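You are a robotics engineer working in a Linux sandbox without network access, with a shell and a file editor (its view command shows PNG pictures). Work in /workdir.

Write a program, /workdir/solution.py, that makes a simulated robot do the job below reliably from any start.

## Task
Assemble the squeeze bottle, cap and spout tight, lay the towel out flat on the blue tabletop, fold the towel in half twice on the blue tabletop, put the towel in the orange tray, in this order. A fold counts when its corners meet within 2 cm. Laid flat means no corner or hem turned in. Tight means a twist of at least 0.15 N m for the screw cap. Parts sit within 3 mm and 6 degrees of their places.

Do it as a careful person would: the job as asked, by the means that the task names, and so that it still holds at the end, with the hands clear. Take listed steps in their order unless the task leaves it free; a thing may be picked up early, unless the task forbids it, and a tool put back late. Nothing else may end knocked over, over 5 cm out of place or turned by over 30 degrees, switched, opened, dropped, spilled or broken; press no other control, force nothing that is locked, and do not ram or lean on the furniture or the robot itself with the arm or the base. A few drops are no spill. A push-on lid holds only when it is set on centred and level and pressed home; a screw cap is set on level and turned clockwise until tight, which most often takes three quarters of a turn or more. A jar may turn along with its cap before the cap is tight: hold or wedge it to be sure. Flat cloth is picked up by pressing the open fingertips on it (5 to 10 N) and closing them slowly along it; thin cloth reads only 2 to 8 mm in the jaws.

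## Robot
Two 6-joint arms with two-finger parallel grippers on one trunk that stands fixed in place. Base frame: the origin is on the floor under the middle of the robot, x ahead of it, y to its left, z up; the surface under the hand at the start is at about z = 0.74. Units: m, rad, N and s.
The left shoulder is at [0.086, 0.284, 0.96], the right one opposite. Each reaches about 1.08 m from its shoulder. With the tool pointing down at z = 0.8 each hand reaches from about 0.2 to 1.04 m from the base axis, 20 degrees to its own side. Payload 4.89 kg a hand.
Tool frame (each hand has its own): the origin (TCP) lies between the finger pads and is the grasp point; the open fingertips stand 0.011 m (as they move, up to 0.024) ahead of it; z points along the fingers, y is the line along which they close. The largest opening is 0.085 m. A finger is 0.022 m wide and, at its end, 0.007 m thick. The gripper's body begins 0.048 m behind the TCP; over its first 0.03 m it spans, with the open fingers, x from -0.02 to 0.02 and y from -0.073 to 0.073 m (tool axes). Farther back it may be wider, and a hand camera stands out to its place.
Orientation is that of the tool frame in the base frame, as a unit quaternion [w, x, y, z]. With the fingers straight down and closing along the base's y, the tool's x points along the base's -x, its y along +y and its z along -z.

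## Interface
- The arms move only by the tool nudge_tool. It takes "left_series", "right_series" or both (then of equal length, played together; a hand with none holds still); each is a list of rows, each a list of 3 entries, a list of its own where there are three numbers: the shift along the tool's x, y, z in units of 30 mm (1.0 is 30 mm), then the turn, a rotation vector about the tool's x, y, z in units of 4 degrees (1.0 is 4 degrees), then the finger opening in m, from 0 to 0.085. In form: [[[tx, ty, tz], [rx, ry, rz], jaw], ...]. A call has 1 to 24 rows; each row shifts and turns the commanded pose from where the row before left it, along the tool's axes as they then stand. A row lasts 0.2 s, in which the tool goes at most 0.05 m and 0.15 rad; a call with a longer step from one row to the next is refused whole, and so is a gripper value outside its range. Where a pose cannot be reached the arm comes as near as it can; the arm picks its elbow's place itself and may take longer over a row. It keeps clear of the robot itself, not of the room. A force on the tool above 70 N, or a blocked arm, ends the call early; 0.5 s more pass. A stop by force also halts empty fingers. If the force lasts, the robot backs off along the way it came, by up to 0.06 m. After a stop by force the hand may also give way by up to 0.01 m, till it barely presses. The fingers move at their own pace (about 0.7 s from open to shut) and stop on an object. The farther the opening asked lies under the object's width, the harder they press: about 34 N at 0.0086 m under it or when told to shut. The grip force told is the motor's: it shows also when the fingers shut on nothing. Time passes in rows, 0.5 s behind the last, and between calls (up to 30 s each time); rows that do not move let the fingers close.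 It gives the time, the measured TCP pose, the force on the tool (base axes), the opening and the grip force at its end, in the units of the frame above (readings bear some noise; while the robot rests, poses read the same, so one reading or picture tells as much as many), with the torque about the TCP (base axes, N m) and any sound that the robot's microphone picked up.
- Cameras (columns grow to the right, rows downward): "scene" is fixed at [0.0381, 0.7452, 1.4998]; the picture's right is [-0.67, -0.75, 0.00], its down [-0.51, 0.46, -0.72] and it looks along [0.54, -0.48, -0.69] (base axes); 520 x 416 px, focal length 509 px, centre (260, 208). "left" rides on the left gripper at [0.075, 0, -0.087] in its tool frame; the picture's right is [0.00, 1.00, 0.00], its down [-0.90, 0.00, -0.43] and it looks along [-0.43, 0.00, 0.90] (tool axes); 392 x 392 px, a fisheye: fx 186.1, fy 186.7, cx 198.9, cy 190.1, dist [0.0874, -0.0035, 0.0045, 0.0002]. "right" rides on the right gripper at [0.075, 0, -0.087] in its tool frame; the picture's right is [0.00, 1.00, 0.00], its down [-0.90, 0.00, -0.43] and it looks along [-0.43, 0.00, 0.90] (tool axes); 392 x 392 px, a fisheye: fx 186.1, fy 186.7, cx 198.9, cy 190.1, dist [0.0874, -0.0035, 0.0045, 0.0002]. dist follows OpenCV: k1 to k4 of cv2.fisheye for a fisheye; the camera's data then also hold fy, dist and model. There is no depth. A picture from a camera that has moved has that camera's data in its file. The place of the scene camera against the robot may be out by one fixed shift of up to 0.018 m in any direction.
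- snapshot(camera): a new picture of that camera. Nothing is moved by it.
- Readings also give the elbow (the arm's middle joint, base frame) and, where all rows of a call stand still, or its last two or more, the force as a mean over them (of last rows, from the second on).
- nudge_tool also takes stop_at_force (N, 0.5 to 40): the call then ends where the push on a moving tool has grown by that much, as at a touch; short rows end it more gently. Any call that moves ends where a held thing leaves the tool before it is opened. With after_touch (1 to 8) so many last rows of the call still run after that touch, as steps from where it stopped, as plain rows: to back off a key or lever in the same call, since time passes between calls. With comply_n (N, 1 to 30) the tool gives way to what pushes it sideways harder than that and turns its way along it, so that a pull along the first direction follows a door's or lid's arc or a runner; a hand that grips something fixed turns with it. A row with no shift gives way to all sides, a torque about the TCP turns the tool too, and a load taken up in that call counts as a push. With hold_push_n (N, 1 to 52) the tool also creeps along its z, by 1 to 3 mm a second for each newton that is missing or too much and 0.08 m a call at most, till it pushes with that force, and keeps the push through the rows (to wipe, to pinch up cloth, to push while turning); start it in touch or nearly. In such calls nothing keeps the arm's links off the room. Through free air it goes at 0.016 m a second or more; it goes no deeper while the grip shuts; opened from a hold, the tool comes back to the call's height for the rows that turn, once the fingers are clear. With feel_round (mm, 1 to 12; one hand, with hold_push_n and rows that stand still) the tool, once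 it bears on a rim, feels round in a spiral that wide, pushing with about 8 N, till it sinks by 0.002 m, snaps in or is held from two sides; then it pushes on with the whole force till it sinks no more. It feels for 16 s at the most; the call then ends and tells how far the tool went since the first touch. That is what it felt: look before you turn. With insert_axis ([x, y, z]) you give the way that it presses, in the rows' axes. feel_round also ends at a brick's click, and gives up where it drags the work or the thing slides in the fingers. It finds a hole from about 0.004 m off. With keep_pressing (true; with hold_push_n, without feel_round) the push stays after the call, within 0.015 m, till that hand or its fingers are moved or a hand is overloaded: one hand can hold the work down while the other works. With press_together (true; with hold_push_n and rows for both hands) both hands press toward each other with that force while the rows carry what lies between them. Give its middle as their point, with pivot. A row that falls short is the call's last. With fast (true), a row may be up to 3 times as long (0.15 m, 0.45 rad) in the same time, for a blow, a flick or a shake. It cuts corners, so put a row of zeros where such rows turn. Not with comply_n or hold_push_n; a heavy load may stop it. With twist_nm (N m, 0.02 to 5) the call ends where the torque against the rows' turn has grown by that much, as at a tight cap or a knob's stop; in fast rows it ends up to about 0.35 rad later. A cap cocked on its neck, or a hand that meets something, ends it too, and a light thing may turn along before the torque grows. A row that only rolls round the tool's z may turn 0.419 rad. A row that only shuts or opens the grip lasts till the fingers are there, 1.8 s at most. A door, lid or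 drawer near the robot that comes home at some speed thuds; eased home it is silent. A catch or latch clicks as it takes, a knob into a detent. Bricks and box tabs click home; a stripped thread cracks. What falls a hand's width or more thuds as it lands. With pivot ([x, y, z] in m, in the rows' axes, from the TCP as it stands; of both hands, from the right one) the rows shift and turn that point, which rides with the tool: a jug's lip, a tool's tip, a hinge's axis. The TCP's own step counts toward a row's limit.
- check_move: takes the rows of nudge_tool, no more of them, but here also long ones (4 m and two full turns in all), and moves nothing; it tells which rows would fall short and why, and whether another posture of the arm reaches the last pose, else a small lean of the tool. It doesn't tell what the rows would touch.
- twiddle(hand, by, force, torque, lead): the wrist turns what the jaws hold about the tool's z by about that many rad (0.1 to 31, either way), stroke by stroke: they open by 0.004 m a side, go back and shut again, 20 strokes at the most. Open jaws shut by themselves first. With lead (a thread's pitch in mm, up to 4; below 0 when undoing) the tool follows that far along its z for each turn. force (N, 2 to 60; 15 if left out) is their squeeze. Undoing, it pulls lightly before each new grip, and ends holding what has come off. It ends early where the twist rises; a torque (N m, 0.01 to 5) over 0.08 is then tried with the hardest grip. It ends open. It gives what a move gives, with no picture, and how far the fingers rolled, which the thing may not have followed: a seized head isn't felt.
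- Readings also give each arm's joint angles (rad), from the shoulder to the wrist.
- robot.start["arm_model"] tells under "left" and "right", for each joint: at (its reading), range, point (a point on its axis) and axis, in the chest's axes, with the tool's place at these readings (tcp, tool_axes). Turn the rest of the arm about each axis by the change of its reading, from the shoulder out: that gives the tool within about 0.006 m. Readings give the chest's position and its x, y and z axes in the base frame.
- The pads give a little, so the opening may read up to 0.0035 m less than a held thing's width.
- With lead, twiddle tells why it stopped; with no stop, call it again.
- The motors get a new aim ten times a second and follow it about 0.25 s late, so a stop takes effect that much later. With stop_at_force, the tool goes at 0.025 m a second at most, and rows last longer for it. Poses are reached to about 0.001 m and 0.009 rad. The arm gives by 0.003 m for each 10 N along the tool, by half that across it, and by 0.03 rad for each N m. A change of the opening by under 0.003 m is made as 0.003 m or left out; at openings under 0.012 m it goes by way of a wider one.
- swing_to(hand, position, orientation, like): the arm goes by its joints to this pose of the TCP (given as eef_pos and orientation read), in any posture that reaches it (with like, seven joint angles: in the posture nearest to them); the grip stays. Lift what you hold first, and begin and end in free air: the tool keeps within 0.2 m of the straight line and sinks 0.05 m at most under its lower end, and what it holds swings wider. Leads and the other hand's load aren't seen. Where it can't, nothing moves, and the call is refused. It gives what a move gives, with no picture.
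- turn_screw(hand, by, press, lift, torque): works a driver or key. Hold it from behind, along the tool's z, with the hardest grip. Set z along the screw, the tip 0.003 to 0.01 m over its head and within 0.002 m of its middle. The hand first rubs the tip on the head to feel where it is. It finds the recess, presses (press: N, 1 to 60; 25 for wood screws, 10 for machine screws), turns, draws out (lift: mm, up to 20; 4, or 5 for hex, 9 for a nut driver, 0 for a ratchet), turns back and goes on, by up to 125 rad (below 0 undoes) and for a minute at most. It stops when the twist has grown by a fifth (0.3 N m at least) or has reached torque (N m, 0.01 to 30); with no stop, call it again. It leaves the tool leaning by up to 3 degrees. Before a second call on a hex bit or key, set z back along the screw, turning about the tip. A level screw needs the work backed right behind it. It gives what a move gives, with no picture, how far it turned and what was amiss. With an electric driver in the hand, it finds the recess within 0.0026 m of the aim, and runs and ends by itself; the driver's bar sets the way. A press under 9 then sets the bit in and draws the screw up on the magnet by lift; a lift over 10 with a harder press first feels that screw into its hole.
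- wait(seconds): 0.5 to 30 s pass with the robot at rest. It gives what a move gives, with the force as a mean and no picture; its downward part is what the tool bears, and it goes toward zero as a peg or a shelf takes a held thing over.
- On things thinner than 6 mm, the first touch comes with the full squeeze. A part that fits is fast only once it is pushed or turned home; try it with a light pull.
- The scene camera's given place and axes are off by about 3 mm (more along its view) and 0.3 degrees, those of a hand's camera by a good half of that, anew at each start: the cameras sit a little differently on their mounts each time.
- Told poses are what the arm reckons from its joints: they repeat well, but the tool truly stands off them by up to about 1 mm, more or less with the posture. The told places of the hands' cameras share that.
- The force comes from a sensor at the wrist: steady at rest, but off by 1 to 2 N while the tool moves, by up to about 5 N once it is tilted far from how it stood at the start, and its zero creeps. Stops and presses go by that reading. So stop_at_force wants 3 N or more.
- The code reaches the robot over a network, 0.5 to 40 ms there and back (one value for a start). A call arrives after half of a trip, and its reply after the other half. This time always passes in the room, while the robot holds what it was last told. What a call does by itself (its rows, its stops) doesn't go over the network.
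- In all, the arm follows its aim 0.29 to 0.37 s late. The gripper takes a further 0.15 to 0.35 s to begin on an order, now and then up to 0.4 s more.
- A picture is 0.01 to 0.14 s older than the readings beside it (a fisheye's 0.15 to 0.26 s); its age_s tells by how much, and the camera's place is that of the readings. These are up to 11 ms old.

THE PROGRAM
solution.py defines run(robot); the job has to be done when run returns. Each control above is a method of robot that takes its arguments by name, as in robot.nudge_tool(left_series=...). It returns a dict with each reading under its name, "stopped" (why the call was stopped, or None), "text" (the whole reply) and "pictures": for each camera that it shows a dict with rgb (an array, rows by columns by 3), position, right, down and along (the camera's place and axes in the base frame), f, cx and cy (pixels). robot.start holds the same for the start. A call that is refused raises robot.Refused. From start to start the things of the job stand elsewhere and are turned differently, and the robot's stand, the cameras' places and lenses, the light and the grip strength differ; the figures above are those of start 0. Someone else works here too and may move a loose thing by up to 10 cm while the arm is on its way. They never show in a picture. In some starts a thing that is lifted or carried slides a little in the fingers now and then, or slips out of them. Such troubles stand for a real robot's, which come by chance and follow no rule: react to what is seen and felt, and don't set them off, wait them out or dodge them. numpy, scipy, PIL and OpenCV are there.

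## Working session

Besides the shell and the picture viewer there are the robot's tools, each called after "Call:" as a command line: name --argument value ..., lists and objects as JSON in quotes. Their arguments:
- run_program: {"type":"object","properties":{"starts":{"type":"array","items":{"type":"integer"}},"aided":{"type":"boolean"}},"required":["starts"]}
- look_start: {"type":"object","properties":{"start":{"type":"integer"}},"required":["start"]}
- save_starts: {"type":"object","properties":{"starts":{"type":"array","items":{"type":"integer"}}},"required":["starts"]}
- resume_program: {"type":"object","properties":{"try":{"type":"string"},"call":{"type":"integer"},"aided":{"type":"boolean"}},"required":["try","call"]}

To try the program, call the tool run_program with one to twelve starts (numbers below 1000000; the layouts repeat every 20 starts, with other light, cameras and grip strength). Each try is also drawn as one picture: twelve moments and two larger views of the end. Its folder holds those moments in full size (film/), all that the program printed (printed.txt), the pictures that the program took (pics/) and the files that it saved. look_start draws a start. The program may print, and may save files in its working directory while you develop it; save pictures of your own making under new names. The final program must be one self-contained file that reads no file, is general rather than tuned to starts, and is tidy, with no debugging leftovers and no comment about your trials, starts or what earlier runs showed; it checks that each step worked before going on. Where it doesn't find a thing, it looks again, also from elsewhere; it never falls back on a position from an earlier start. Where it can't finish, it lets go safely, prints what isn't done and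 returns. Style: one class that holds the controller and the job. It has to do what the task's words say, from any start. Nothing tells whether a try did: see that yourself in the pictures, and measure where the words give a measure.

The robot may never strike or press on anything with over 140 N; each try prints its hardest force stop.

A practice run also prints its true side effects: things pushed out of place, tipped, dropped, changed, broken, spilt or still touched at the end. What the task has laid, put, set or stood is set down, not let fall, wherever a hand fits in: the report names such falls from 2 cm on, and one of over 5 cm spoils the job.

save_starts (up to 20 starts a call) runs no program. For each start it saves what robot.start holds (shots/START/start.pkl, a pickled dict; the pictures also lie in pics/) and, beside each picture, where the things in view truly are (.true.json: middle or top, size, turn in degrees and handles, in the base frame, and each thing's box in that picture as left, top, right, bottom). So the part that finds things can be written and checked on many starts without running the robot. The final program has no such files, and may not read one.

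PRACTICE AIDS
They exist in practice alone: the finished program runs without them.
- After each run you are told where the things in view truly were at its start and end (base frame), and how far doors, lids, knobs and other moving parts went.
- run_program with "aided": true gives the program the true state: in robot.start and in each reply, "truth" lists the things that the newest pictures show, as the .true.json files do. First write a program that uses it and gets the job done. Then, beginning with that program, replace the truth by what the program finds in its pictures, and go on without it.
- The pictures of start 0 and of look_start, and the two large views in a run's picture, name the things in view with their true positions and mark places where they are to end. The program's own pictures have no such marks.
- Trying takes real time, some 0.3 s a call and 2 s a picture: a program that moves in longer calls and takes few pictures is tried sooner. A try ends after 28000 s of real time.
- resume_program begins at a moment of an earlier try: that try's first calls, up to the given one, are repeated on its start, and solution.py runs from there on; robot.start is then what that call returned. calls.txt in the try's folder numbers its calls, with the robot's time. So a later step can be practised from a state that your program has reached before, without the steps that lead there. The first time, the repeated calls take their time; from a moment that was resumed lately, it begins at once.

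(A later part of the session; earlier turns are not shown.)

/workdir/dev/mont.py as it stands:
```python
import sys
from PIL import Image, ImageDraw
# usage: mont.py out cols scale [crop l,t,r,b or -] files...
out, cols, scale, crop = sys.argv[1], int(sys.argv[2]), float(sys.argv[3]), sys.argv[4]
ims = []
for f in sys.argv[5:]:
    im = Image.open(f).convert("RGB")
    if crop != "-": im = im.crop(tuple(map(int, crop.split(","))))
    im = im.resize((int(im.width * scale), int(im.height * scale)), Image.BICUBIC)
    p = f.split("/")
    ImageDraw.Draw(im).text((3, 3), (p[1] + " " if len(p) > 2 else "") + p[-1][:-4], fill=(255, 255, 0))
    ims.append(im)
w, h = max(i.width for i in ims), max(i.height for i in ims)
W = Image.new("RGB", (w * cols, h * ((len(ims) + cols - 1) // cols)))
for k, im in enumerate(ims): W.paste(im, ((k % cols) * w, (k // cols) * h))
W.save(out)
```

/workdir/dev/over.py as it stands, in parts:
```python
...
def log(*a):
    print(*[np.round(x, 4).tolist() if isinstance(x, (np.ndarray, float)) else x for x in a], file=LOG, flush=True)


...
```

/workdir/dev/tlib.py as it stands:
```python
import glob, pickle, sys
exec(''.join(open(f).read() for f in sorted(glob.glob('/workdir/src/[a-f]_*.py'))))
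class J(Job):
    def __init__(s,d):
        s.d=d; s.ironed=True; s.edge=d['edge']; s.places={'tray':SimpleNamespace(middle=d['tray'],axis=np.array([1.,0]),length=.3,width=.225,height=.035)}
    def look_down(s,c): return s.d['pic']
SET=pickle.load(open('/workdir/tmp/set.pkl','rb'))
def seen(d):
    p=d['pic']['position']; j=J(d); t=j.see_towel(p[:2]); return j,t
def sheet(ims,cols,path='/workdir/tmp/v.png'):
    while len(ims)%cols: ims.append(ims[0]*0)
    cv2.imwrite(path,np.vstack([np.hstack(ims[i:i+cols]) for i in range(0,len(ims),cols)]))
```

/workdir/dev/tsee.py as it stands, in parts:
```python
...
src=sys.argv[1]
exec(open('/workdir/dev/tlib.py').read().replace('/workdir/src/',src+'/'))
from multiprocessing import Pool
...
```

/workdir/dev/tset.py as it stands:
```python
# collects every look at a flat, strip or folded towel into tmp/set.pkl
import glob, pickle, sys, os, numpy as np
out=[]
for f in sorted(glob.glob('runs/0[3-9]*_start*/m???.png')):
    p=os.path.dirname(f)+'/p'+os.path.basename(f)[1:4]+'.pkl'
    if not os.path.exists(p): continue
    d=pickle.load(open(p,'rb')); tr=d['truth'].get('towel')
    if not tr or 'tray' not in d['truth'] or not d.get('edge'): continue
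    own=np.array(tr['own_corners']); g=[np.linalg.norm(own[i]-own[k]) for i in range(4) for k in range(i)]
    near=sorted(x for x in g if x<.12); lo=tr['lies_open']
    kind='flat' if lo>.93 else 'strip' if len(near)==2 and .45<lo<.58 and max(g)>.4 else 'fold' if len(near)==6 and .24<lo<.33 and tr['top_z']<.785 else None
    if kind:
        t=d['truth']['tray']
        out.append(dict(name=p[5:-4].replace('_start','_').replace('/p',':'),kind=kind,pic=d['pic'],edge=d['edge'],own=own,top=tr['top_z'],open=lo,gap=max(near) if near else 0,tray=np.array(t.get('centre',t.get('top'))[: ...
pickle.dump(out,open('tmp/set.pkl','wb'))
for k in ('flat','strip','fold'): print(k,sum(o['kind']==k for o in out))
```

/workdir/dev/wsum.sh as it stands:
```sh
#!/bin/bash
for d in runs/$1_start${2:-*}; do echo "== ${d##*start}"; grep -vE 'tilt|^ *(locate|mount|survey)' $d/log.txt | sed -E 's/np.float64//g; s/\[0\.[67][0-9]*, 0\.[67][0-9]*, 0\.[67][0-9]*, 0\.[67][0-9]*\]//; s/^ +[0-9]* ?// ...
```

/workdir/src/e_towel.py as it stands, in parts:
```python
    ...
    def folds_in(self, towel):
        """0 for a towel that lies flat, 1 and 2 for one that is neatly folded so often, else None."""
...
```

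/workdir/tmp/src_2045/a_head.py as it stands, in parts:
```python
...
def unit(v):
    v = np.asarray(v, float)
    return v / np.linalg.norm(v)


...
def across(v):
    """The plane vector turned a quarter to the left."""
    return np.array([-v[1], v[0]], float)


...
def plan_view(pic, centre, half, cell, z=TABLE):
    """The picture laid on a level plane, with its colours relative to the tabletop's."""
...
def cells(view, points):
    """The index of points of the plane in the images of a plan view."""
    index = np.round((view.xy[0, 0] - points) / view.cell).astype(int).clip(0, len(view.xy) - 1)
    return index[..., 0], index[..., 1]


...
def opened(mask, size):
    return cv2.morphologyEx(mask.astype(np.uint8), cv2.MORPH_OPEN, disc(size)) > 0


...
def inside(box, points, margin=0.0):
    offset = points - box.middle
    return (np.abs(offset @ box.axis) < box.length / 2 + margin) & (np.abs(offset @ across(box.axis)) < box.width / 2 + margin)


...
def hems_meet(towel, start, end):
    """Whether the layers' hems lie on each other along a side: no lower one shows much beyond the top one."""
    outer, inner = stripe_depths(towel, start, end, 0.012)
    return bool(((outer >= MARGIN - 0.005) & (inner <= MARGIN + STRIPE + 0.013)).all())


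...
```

```bash
cd /workdir && sh dev/wsum.sh 081 "*" 130 | grep -vE '^[0-9]+ t [0-9]+ 0\.[0-7][0-9]* 0\.7[0-9]* (\[[0-9,]*\] )?.*;-;h-?1 [TF];p\[[.0-9,]*\];s-?0\.[0-9]*;?$'
```

```text
== 500
see 2 t 2 0.28 0.804 [71,68] ;-;h-1 F;p[.23,.29];s0.017
33 t 89 0.84 0.769 ;-;h-1 F;p[.21,.21];s0.014
46 t 135 0.9 0.765 ;-;h1 T;p[.23,.23];slack -.38
62 t 184 0.91 0.766 ;-;h-1 T;p[.23,.21];slack -.21
76 t 229 0.85 0.746 ;-;slide
85 t 250 1.0 0.745 ;-;iron
99 t 278 1.0 0.745 ;folds 0 0.3228 0.452 0.9775 0.0105;p[.23,.23]
113 t 332 0.5 0.754 [6,8] ;folds 1 0.1654 0.4591 0.9605 0.0127;p[.39,.31]
129 t 380 0.27 0.759 [5,8,3,7,4,4];folds 2 0.23 0.167 0.9763 .81;scooped .57;lifted .36
150 t 434 0.28 0.762 [36,36,2,38,4,2];EXC <run_path>.Stop: cap ;

== 501
see 2 t 2 0.26 0.809 [93,30] ;-;h-1 F;p[0.0,.31];p[0.0,.31];mishap the towel is not in the fingers
13 t 49 0.28 0.795 [30] ;-;h-1 F;p[0.0,.31];p[.23,.31];s0.090
31 t 107 0.63 0.781 ;-;h1 F;p[.23,.2];slack .63
46 t 157 0.86 0.771 ;-;h-1 T;p[.2,.27];slack -.1
60 t 217 0.84 0.751 ;-;slide
69 t 238 0.98 0.746 ;-;iron
83 t 267 0.98 0.746 ;folds 0 0.3237 0.447 0.9769 0.01;p[.23,.23]
95 t 306 0.51 0.756 [6,10] ;folds 1 0.1674 0.4581 0.9509 0.0134;p[.35,.55]
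111 t 360 0.26 0.763 [6,10,4,8,3,5];folds 2 0.2298 0.1667 0.977 0.0113;scooped .62;lifted .31
134 t 415 0.26 0.775 [5,4,2,8,5,5];EXC <run_path>.Stop: cap ;

== 502
see 2 t 2 0.29 0.804 [73] ;-;h-1 F;p[.24,.46];s0.039
16 t 53 0.8 0.765 ;-;h1 T;p[.28,.24];slack -.44
32 t 92 0.9 0.768 ;-;h-1 T;p[.21,.21];slack .18
46 t 137 0.84 0.747 ;-;slide
57 t 160 1.0 0.747 ;-;iron
71 t 188 1.0 0.747 ;folds 0 0.3212 0.4443 0.9854 .89;p[.24,.24]
83 t 232 0.5 0.755 [8,4] ;folds 1 0.1641 0.454 0.9613 0.0121;p[.35,.38]
99 t 280 0.26 0.755 [7,8,1,8,3,2];folds 2 0.228 0.165 0.9778 0.01;scooped .66;lifted .38
120 t 332 0.27 0.757 [4,8,4,10,7,3];EXC <run_path>.Stop: cap ;

== 508
see 2 t 2 0.27 0.804 [85] 
4 t 4 0.27 0.804 [85] ;-;h-1 F;p[.36,.36];s0.059
33 t 87 0.9 0.768 ;-;h-1 T;p[.24,.24];slack -.13
47 t 132 0.86 0.745 ;-;slide
58 t 154 0.98 0.747 ;-;iron
70 t 181 0.98 0.747 ;folds 0 0.32 0.446 0.9832 .89;p[.24,.24]
82 t 220 0.51 0.756 [9,6] ;folds 1 0.1643 0.4561 0.9594 0.0109;p[.4,.4]
98 t 267 0.25 0.758 [8,7,11,10,14,5];folds 2 0.2292 0.1671 0.9733 .67;scooped .67;lifted .4
117 t 318 0.26 0.765 [13,5,12,7,10,3];EXC <run_path>.Stop: cap ;

== 511
see 2 t 2 0.23 0.806 [89,81] ;-;h-1 F;p[.72,.48];s0.067
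29 t 93 0.86 0.769 ;-;h-1 T;p[.24,.2];slack -.11
43 t 141 0.84 0.746 ;-;slide
52 t 162 1.0 0.745 ;-;iron
66 t 192 1.0 0.745 ;folds 0 0.3229 0.4453 0.9802 0.01;p[.24,.24]
80 t 232 0.5 0.755 [8,8] ;folds 1 0.1643 0.459 0.9605 0.0122;p[.32,.36]
96 t 279 0.27 0.763 [8,9,4,8,8,9];folds 2 0.2306 0.166 0.9647 .95;scooped .64;lifted .36
117 t 333 0.28 0.763 [31,35,6,39,10,6];EXC <run_path>.Stop: cap ;

== 512
see 2 t 3 0.3 0.8 [72] 
4 t 6 0.3 0.8 [72] ;-;h-1 F;p[0.0,.44];p[0.0,.44];mishap the towel is not in the fingers
15 t 42 0.36 0.797 [80] 
46 t 131 0.83 0.767 ;-;h-1 F;p[.23,.23];slack .51
59 t 167 0.89 0.769 ;-;h1 T;p[.23,.4];slack -.3
75 t 211 0.9 0.755 ;-;h-1 T;p[.23,.27];slack -.15
90 t 252 0.84 0.746 ;-;slide
99 t 272 1.0 0.745 ;-;iron
111 t 299 1.0 0.745 ;folds 0 0.323 0.4501 0.9772 0.0112;p[.23,.32]
123 t 338 0.51 0.753 [3,7] ;folds 1 0.1668 0.4561 0.9601 0.0124;p[.4,.67]
154 t 431 0.55 0.784 ;EXC <run_path>.Stop: cap ;

== 513
see 2 t 2 0.26 0.8 [93,67] 
4 t 4 0.26 0.8 [93,67] ;-;h-1 F;p[0.0,.56];p[.2,.56];s0.028
35 t 102 0.83 0.767 ;-;h-1 F;p[.24,0.0];p[.24,0.0];mishap the towel is not in the fingers
46 t 142 0.87 0.768 ;-;h-1 F;p[.24,0.0];p[.24,.24];slack .3
61 t 189 0.91 0.769 ;-;h1 T;p[.24,.24];slack .02
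77 t 238 0.91 0.768 ;-;h-1 T;p[.24,.24];slack .02
91 t 278 0.84 0.747 ;-;slide
100 t 297 1.0 0.746 ;-;iron
112 t 324 1.0 0.746 ;folds 0 0.3187 0.4431 0.9813 .79;p[.24,.24]
124 t 360 0.49 0.755 [7,6] ;folds 1 0.164 0.452 0.9585 0.0107;p[.36,.24];p[.36,.44]
142 t 416 0.26 0.754 [6,5,6,6,7,2];folds 2 0.2289 0.1627 0.9738 .95;scooped .44;lifted .4
161 t 466 0.25 0.759 [3,5,5,7,5,2];EXC <run_path>.Stop: cap ;

== 520
see 2 t 2 0.28 0.804 [71,67] ;-;h-1 F;p[.23,.31];s0.023
30 t 84 0.95 0.767 ;-;h-1 T;p[.23,.23];slack -.11
44 t 120 0.84 0.75 ;-;slide
53 t 141 1.0 0.745 ;-;iron
67 t 171 1.0 0.745 ;folds 0 0.323 0.445 0.979 .76;p[.23,.23]
79 t 214 0.51 0.754 [5,6] ;folds 1 0.1663 0.4561 0.9574 0.0128;p[.31,.39]
95 t 263 0.27 0.758 [7,8,2,6,5,5];folds 2 0.231 0.167 0.9729 0.01;scooped .59;lifted .27;mishap the layers are not evenly in the f
105 t 287 0.26 0.759 [7,8,4,6,5,5];EXC <run_path>.Stop: cap ;

== 521
see 2 t 2 0.26 0.809 [93,30] ;-;h-1 F;p[0.0,.23];p[.17,.23];s0.072
17 t 46 0.8 0.773 ;-;h1 F;p[.23,.29];s0.030
33 t 91 0.9 0.769 ;-;h-1 T;p[.23,.2];slack -.05
49 t 137 0.85 0.746 ;-;slide
60 t 160 1.0 0.745 ;-;iron
74 t 187 1.0 0.745 ;folds 0 0.3243 0.446 0.9801 .82;p[.23,.23]
88 t 232 0.51 0.756 [8,9] ;folds 1 0.1664 0.46 0.9571 0.0135;p[.35,.29];p[.35,.29];mishap the towel is not in the fingers
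102 t 273 0.49 0.759 [6,9] ;-;h1 F;p[.23,.2];slack .06
116 t 310 0.91 0.755 ;EXC <run_path>.Stop: cap ;

== 522
see 2 t 2 0.29 0.804 [73] ;-;h-1 F;p[.31,.59];s0.041
16 t 46 0.8 0.775 ;-;slide
27 t 67 0.91 0.766 ;-;h1 T;p[.25,.25];slack -.14
43 t 112 0.9 0.769 ;-;h-1 T;p[.25,.25];slack -.22
57 t 152 0.84 0.744 ;-;slide
66 t 173 1.0 0.744 ;-;iron
78 t 199 1.0 0.744 ;folds 0 0.3226 0.449 0.9814 0.01;p[.25,.25]
90 t 232 0.52 0.755 [5,6] ;folds 1 0.1658 0.457 0.9632 0.0126;p[.4,.37]
106 t 284 0.26 0.756 [6,5,10,5,9,3];folds 2 0.2313 0.1669 0.9673 .97;scooped .59;lifted .25;mishap the layers are not evenly in th
118 t 309 0.26 0.755 [6,5,10,5,10,3];EXC <run_path>.Stop: cap ;

== 528
see 2 t 2 0.27 0.804 [85] 
4 t 3 0.27 0.804 [85] ;-;h-1 F;p[.2,.41];s0.059
17 t 42 0.68 0.777 ;-;h1 F;p[.23,.23];slack .51
33 t 99 0.9 0.769 ;-;h-1 T;p[.23,.2];slack -.06
47 t 139 0.84 0.745 ;-;slide
56 t 160 0.99 0.745 ;-;iron
68 t 186 0.99 0.745 ;folds 0 0.321 0.447 0.9773 .96;p[.23,.23]
80 t 233 0.52 0.755 [6,8] ;folds 1 0.1646 0.4561 0.9609 0.012;p[.41,.35]
96 t 282 0.25 0.755 [5,4,6,6,9,3];folds 2 0.228 0.166 0.982 .7;scooped .43;lifted .35
117 t 335 0.26 0.758 [4,6,6,8,6,2];EXC <run_path>.Stop: cap ;

== 531
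see 2 t 2 0.23 0.806 [89,81] ;-;h-1 F;p[.63,.37];s0.076
15 t 45 0.58 0.777 ;-;h1 F;p[.22,.19];slack .74
31 t 85 0.98 0.754 ;-;h-1 T;p[.22,.22];slack -.07
45 t 122 0.86 0.746 ;-;slide
54 t 143 1.0 0.746 ;-;iron
68 t 172 1.0 0.746 ;folds 0 0.3216 0.4451 0.9783 .85;p[.22,.22]
80 t 207 0.5 0.755 [4,5] ;folds 1 0.1655 0.453 0.9599 0.012;p[.3,.41]
96 t 255 0.26 0.757 [28,17,13,7,22,13];folds 2 0.232 0.169 0.961 0.0147;scooped .44;lifted .22;mishap the layers are not evenly in
106 t 279 0.28 0.767 [59,50,13,36,25,14];EXC <run_path>.Stop: cap ;
```

```bash
cd /workdir && cat > dev/tscoop.py <<'EOF'
import glob,re,sys
for r in sys.argv[1:]:
  for f in sorted(glob.glob('runs/%s_start*/log.txt'%r)):
    L=open(f).read().split('\n')
    for i,l in enumerate(L):
        if ' scooped ' in l:
            pre=[x for x in L[:i] if x.startswith('see')][-1]; post=[x for x in L[i:] if x.startswith('see')][:1]
            one=[x for x in L[:i] if 'pinched' in x]
            g=lambda s: re.search(r'\[[0-9, ]*\]',s).group(0) if s and re.search(r'\[[0-9, ]*\]',s) else ''
            print(f[5:-8].replace('_start','_'), l.split()[0], g(pre), l.split()[-1], L[i+1].split()[-1], 'ABORT' if 'mishap' in L[i+2] else '', g(post[0] if post else ''), 'fold1 w', one[-2].split('pinched')[1].replace('np.float64','') if len(one)>1 else '')
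EOF
python3 dev/tscoop.py 060 062 063 064 065 066 081
```

```text
060_341 374 [4, 8, 11, 3, 6, 7] 0.0064 0.0039  [5, 10, 13, 3, 5, 8] fold1 w  [0.0025, 0.0025]
060_342 219 [3, 6, 5, 12, 14, 11] 0.004 0.0036  [2, 5, 4, 6, 5, 1] fold1 w  [0.0023, 0.0023]
060_345 505 [3, 13, 11, 13, 12, 5] 0.0099 0.0096  [52, 48, 82, 80] fold1 w  [0.0027, 0.0027]
060_346 368 [4, 4, 4, 6, 6, 2] 0.004 0.0036  [3, 5, 3, 6, 4, 2] fold1 w  [0.0032, 0.002]
060_347 438 [6, 5, 5, 7, 6, 2] 0.0076 0.004  [20, 22, 4, 23, 6, 2] fold1 w  [0.0025, 0.0047]
060_353 377 [7, 5, 10, 4, 9, 2] 0.0076 0.004  [2, 12, 14, 6, 8, 13] fold1 w  [0.0033, 0.0043]
060_356 209 [21, 13, 8, 6, 17, 10] 0.0051 0.0043  [49, 44, 7, 45, 8, 7] fold1 w  [0.0023, 0.0023]
060_356 434 [14, 9, 18, 3, 14, 6] 0.0082 0.0039  [14, 6, 20, 2, 15, 5] fold1 w  [0.0023, 0.0023]
060_359 445 [6, 7, 4, 8, 6, 3] 0.0064 0.0036  [2, 4, 4, 6, 5, 3] fold1 w  [0.002, 0.0024]
065_408 140 [4, 4, 3, 7, 9, 6] 0.0048 0.004  [30, 23, 7, 19, 11, 4] fold1 w  [0.0023, 0.0032]
065_411 100 [3, 3, 5, 6, 5, 5] 0.004 0.0035  [3, 3, 5, 6, 4, 5] fold1 w  [0.0025, 0.0025]
065_413 112 [4, 5, 2, 6, 5, 2] 0.0063 0.0053  [9, 9, 3, 9, 4, 2] fold1 w  [0.0024, 0.0024]
065_432 111 [2, 11, 9, 9, 7, 7] 0.0069 0.0036  [2, 3, 2, 7, 5, 5] fold1 w  [0.0036, 0.0024]
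066_480 249 [8, 14, 12, 16, 14, 4] 0.0061 0.0036  [10, 13, 11, 15, 11, 3] fold1 w  [0.004, 0.0027]
066_481 329 [20, 22, 22, 18, 23, 6] 0.0045 0.0027 ABORT [21, 23, 22, 14, 24, 12] fold1 w  [0.0024, 0.0024]
066_481 642 [7, 12, 6, 9, 10, 9] 0.0057 0.0033 ABORT [7, 12, 6, 10, 10, 9] fold1 w  [0.0024, 0.0024]
066_481 652 [7, 12, 6, 10, 10, 9] 0.0036 0.0036  [62, 10, 63, 11, 63, 5] fold1 w  [0.0024, 0.0024]
066_489 222 [7, 10, 5, 5, 6, 7] 0.0067 0.0036  [2, 5, 3, 6, 4, 2] fold1 w  [0.0025, 0.0028]
066_490 222 [3, 6, 3, 7, 6, 5] 0.004 0.0036  [5, 7, 2, 7, 4, 3] fold1 w  [0.0024, 0.0024]
066_490 400 [2, 10, 10, 12, 11, 4] 0.01 0.0092  [94, 98, 62, 22, 76, 88] fold1 w  [0.0024, 0.0024]
066_491 312 [9, 11, 5, 9, 12, 10] 0.0076 0.0037  [4, 9, 5, 11, 8, 3] fold1 w  [0.0028, 0.0032]
066_492 264 [9, 8, 7, 5, 10, 4] 0.0063 0.0036  [4, 6, 5, 6, 3, 4] fold1 w  [0.0023, 0.0023]
066_494 461 [2, 8, 9, 6, 7, 2] 0.0049 0.0041  [3, 7, 10, 5, 8, 2] fold1 w  [0.0032, 0.0027]
066_495 459 [4, 4, 4, 12, 13, 11] 0.0068 0.0037  [3, 2, 4, 5, 5, 4] fold1 w  [0.0048, 0.0024]
066_498 233 [2, 5, 4, 8, 6, 2] 0.0064 0.0036  [3, 3, 3, 6, 4, 5] fold1 w  [0.0024, 0.0028]
066_499 276 [2, 4, 5, 4, 6, 5] 0.0041 0.0041  [3, 4, 7, 2, 5, 2] fold1 w  [0.0024, 0.0028]
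081_500 136 [5, 8, 3, 7, 4, 4] 0.0057 0.0036  [36, 36, 2, 38, 4, 2] fold1 w  [0.0023, 0.0023]
081_501 118 [6, 10, 4, 8, 3, 5] 0.0062 0.0031  [5, 4, 2, 8, 5, 5] fold1 w  [0.0023, 0.0023]
081_502 104 [7, 8, 1, 8, 3, 2] 0.0066 0.0038  [4, 8, 4, 10, 7, 3] fold1 w  [0.0024, 0.0024]
081_508 103 [8, 7, 11, 10, 14, 5] 0.0067 0.004  [13, 5, 12, 7, 10, 3] fold1 w  [0.0024, 0.0024]
081_511 101 [8, 9, 4, 8, 8, 9] 0.0064 0.0036  [31, 35, 6, 39, 10, 6] fold1 w  [0.0024, 0.0024]
081_513 147 [6, 5, 6, 6, 7, 2] 0.0044 0.004  [3, 5, 5, 7, 5, 2] fold1 w  [0.0036, 0.0024]
081_520 100 [7, 8, 2, 6, 5, 5] 0.0059 0.0027 ABORT [7, 8, 4, 6, 5, 5] fold1 w  [0.0023, 0.0023]
081_522 113 [6, 5, 10, 5, 9, 3] 0.0059 0.0025 ABORT [6, 5, 10, 5, 10, 3] fold1 w  [0.0025, 0.0025]
081_528 103 [5, 4, 6, 6, 9, 3] 0.0043 0.0035  [4, 6, 6, 8, 6, 2] fold1 w  [0.0023, 0.0023]
081_531 101 [28, 17, 13, 7, 22, 13] 0.0044 0.0022 ABORT [59, 50, 13, 36, 25, 14] fold1 w  [0.0022, 0.0022]
```

```bash
cd /workdir && grep -A8 "folds 1" runs/081_start512/log.txt | cut -c1-200; ls runs/081_start512 | tr '\n' ' '
```

```text
   123 folds 1 0.1668 0.4561 0.9601 0.0124
   129 pinched [0.004, 0.0067]
see 139 t 389 0.27 0.772 [19, 19, 3, 9, 11, 11] [[8, -8, -2], [-6, 5, -2], [-4, 7, 0], [1, -3, 2]]
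   139 folds None 0.234 0.1666 0.9701 0.014
   139 hang -1 False None
   144 pinched [0.0023, 0.0023]
   146 slack 0.1059
see 154 t 431 0.55 0.784 [] [0.741, 0.749, 0.741, 0.741]
EXC <run_path>.Stop: cap ['guarded:1725', 'f:1773', 'do_towel:1537', 'find_towel:1750']
calls.txt film film.png log.txt m002.png m004.png m015.png m017.png m032.png m046.png m059.png m075.png m090.png m099.png m111.png m123.png m139.png m154.png p002.pkl p004.pkl p015.pkl p017.pkl p032.pkl p046.pkl p059.pkl p075.pkl p090.pkl p099.pkl p111.pkl p123.pkl p139.pkl p154.pkl pics printed.txt solution.py trace.txt # Notes (dev only)
```

```bash
cd /workdir && python3 dev/mont.py tmp/v.png 3 0.9 40,0,580,410 runs/081_start500/m129.png runs/081_start500/m150.png runs/081_start511/m117.png runs/081_start531/m096.png runs/081_start512/m139.png runs/081_start521/m102.png
```

```text
(no output)
```

View /workdir/tmp/v.png

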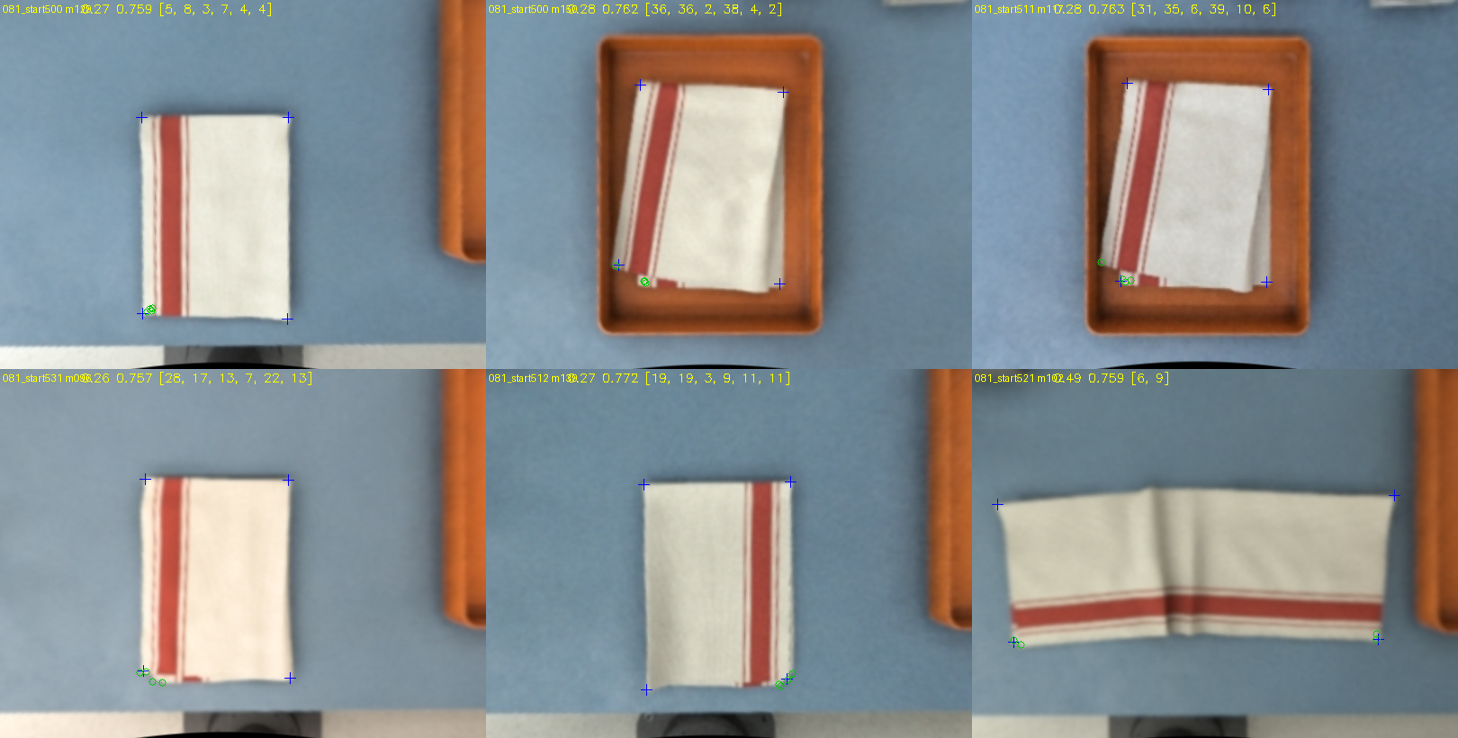

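```bash
cd /workdir && python3 dev/tset.py && cat > dev/tfa.py <<'EOF'
exec(open('/workdir/dev/tlib.py').read())
names=sys.argv[1:]
ims=[]
for n in names:
    d=[x for x in SET if x['name']==n][0]; j,t=seen(d); v=plan_view(d['pic'],t.middle,0.13,0.0007)
    im=np.ascontiguousarray(v.rgb[...,::-1])
    for k,c in enumerate(d['own']):
        r,q=cells(v,c[:2]); cv2.circle(im,(int(q),int(r)),3,[(0,255,0),(255,0,0),(255,255,0),(0,255,255)][k],1)
    cv2.putText(im,"%s %d %.3f"%(n,d['gap']*1000,d['top']),(2,12),0,.4,(0,255,255)); cv2.putText(im,"%.3f %.3f %.3f %.4f"%(t.depth,t.breadth,t.fill,t.blunt),(2,26),0,.4,(0,255,255)); ims.append(im)
    print(n,((d['own']-d['own'].mean(0))*1000).round().astype(int).tolist())
sheet(ims,4)
EOF
python3 dev/tfa.py 030_1:111 032_2:015 037_13:159 040_8:150 055_313:396 055_313:415 066_481:324 081_531:096
```

```text
flat 288
strip 170
fold 215
030_1:111 [[13, -4, 2], [0, 0, -2], [-6, 3, -1], [-9, 2, 1]]
032_2:015 [[27, -8, 0], [11, -1, 0], [-18, 2, -1], [-19, 6, -1]]
037_13:159 [[12, -7, -1], [7, 17, -1], [-11, -4, 0], [-6, -6, 1]]
040_8:150 [[1, -6, -3], [-4, -3, -3], [-2, -2, 3], [6, 13, 3]]
055_313:396 [[-4, -4, 3], [9, 16, 0], [-2, -6, -1], [-2, -6, -3]]
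055_313:415 [[-5, -3, 3], [9, 13, 0], [-3, -5, -1], [-2, -5, -3]]
066_481:324 [[13, 0, 0], [-1, 15, 0], [-9, -5, 0], [-4, -8, 1]]
081_531:096 [[5, 12, -2], [-6, -13, 4], [-5, -2, -2], [6, 5, -2]]
```

View /workdir/tmp/v.png

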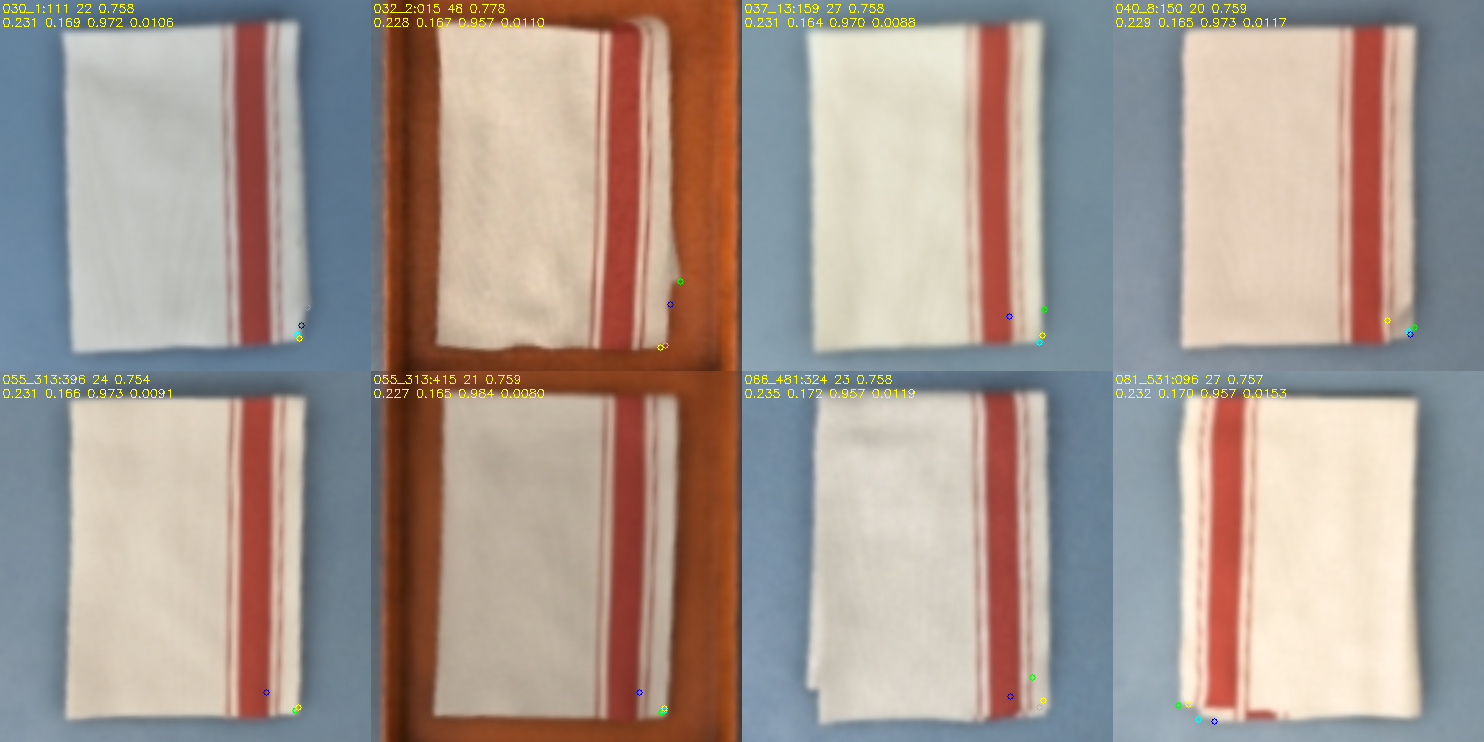

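```bash
cd /workdir && cat > dev/tdist.py <<'EOF'
exec(open('/workdir/dev/tlib.py').read())
from multiprocessing import Pool
def f(i):
    d=SET[i]; j,t=seen(d)
    if t is None or j.folds_in(t)!=2: return None
    c=t.corners; s=[s for s in (-1,1) if hems_meet(t,c[s,s],c[-s,s])][0]
    inward=across(unit(c[-s,s]-c[s,s]))
    red=t.view.xy[opened(t.view.red & t.mask,3)]
    deep=(red-c[s,s])@inward
    return d['name'],round(d['gap']*1000),t.depth,t.breadth,t.fill,t.blunt,deep.max(),(deep>0.056).sum(), bool(inside(j.places['tray'],t.middle))
with Pool(6) as p: R=[r for r in p.map(f,[i for i,d in enumerate(SET) if d['kind']=='fold']) if r]
pickle.dump(R,open('tmp/dist.pkl','wb'))
for r in sorted(R,key=lambda r:-r[1])[:32]: print("%s %d  %.3f %.3f %.3f %.4f  %.3f %d %s"%r)
G=np.array([r[2:8] for r in R if r[1]<=14 and r[0]>'049'])
print(len(G)); print(np.percentile(G,[0,3,10,50,90,97,100],axis=0).round(4))
EOF
python3 dev/tdist.py
```

```text
032_2:015 48  0.228 0.167 0.957 0.0110  0.043 0 True
037_13:159 28  0.231 0.164 0.970 0.0088  0.041 0 False
055_313:396 25  0.231 0.166 0.973 0.0091  0.042 0 False
030_1:111 23  0.231 0.169 0.972 0.0106  0.042 0 False
066_481:324 23  0.235 0.172 0.957 0.0119  0.041 0 False
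055_313:415 22  0.227 0.165 0.984 0.0080  0.040 0 True
030_0:083 21  0.233 0.166 0.973 0.0097  0.043 0 False
040_8:150 21  0.229 0.165 0.973 0.0117  0.042 0 False
030_2:086 20  0.230 0.164 0.972 0.0083  0.042 0 False
030_4:166 20  0.230 0.166 0.980 0.0091  0.041 0 False
031_2:002 20  0.230 0.164 0.973 0.0078  0.042 0 False
032_2:002 20  0.230 0.164 0.974 0.0079  0.043 0 False
033_2:002 20  0.230 0.164 0.975 0.0079  0.043 0 False
034_2:002 20  0.230 0.164 0.975 0.0079  0.043 0 False
035_2:002 20  0.230 0.164 0.974 0.0079  0.043 0 False
036_2:002 20  0.230 0.164 0.975 0.0079  0.043 0 False
036_2:033 20  0.226 0.169 0.974 0.0092  0.046 0 True
060_356:448 20  0.224 0.163 0.982 0.0077  0.042 0 True
037_13:174 19  0.227 0.163 0.994 0.0052  0.046 0 True
060_356:429 18  0.227 0.164 0.976 0.0071  0.042 0 False
050_210:098 17  0.223 0.171 0.950 0.0147  0.053 0 False
066_480:244 16  0.231 0.166 0.974 0.0073  0.043 0 False
055_315:219 15  0.225 0.168 0.982 0.0083  0.044 0 True
066_480:263 15  0.227 0.165 0.987 0.0053  0.042 0 True
050_202:123 14  0.223 0.163 0.986 0.0071  0.043 0 True
055_317:259 14  0.234 0.167 0.957 0.0091  0.041 0 False
060_342:212 14  0.230 0.172 0.951 0.0119  0.046 0 False
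060_353:391 14  0.226 0.166 0.984 0.0104  0.042 0 True
081_508:098 14  0.230 0.167 0.970 0.0072  0.042 0 False
044_16:076 13  0.230 0.165 0.973 0.0091  0.041 0 False
055_314:230 13  0.230 0.165 0.973 0.0073  0.041 0 False
055_318:273 13  0.229 0.166 0.974 0.0092  0.043 0 False
95
[[0.2231 0.1623 0.9512 0.0041 0.0393 0.    ]
 [0.224  0.1628 0.9597 0.0056 0.0398 0.    ]
 [0.2251 0.1635 0.9641 0.0063 0.0408 0.    ]
 [0.2287 0.166  0.978  0.0081 0.0418 0.    ]
 [0.2322 0.1682 0.9884 0.0108 0.0434 0.    ]
 [0.2332 0.169  0.9918 0.012  0.0445 0.    ]
 [0.2343 0.1722 1.0007 0.0131 0.0458 0.    ]]
```

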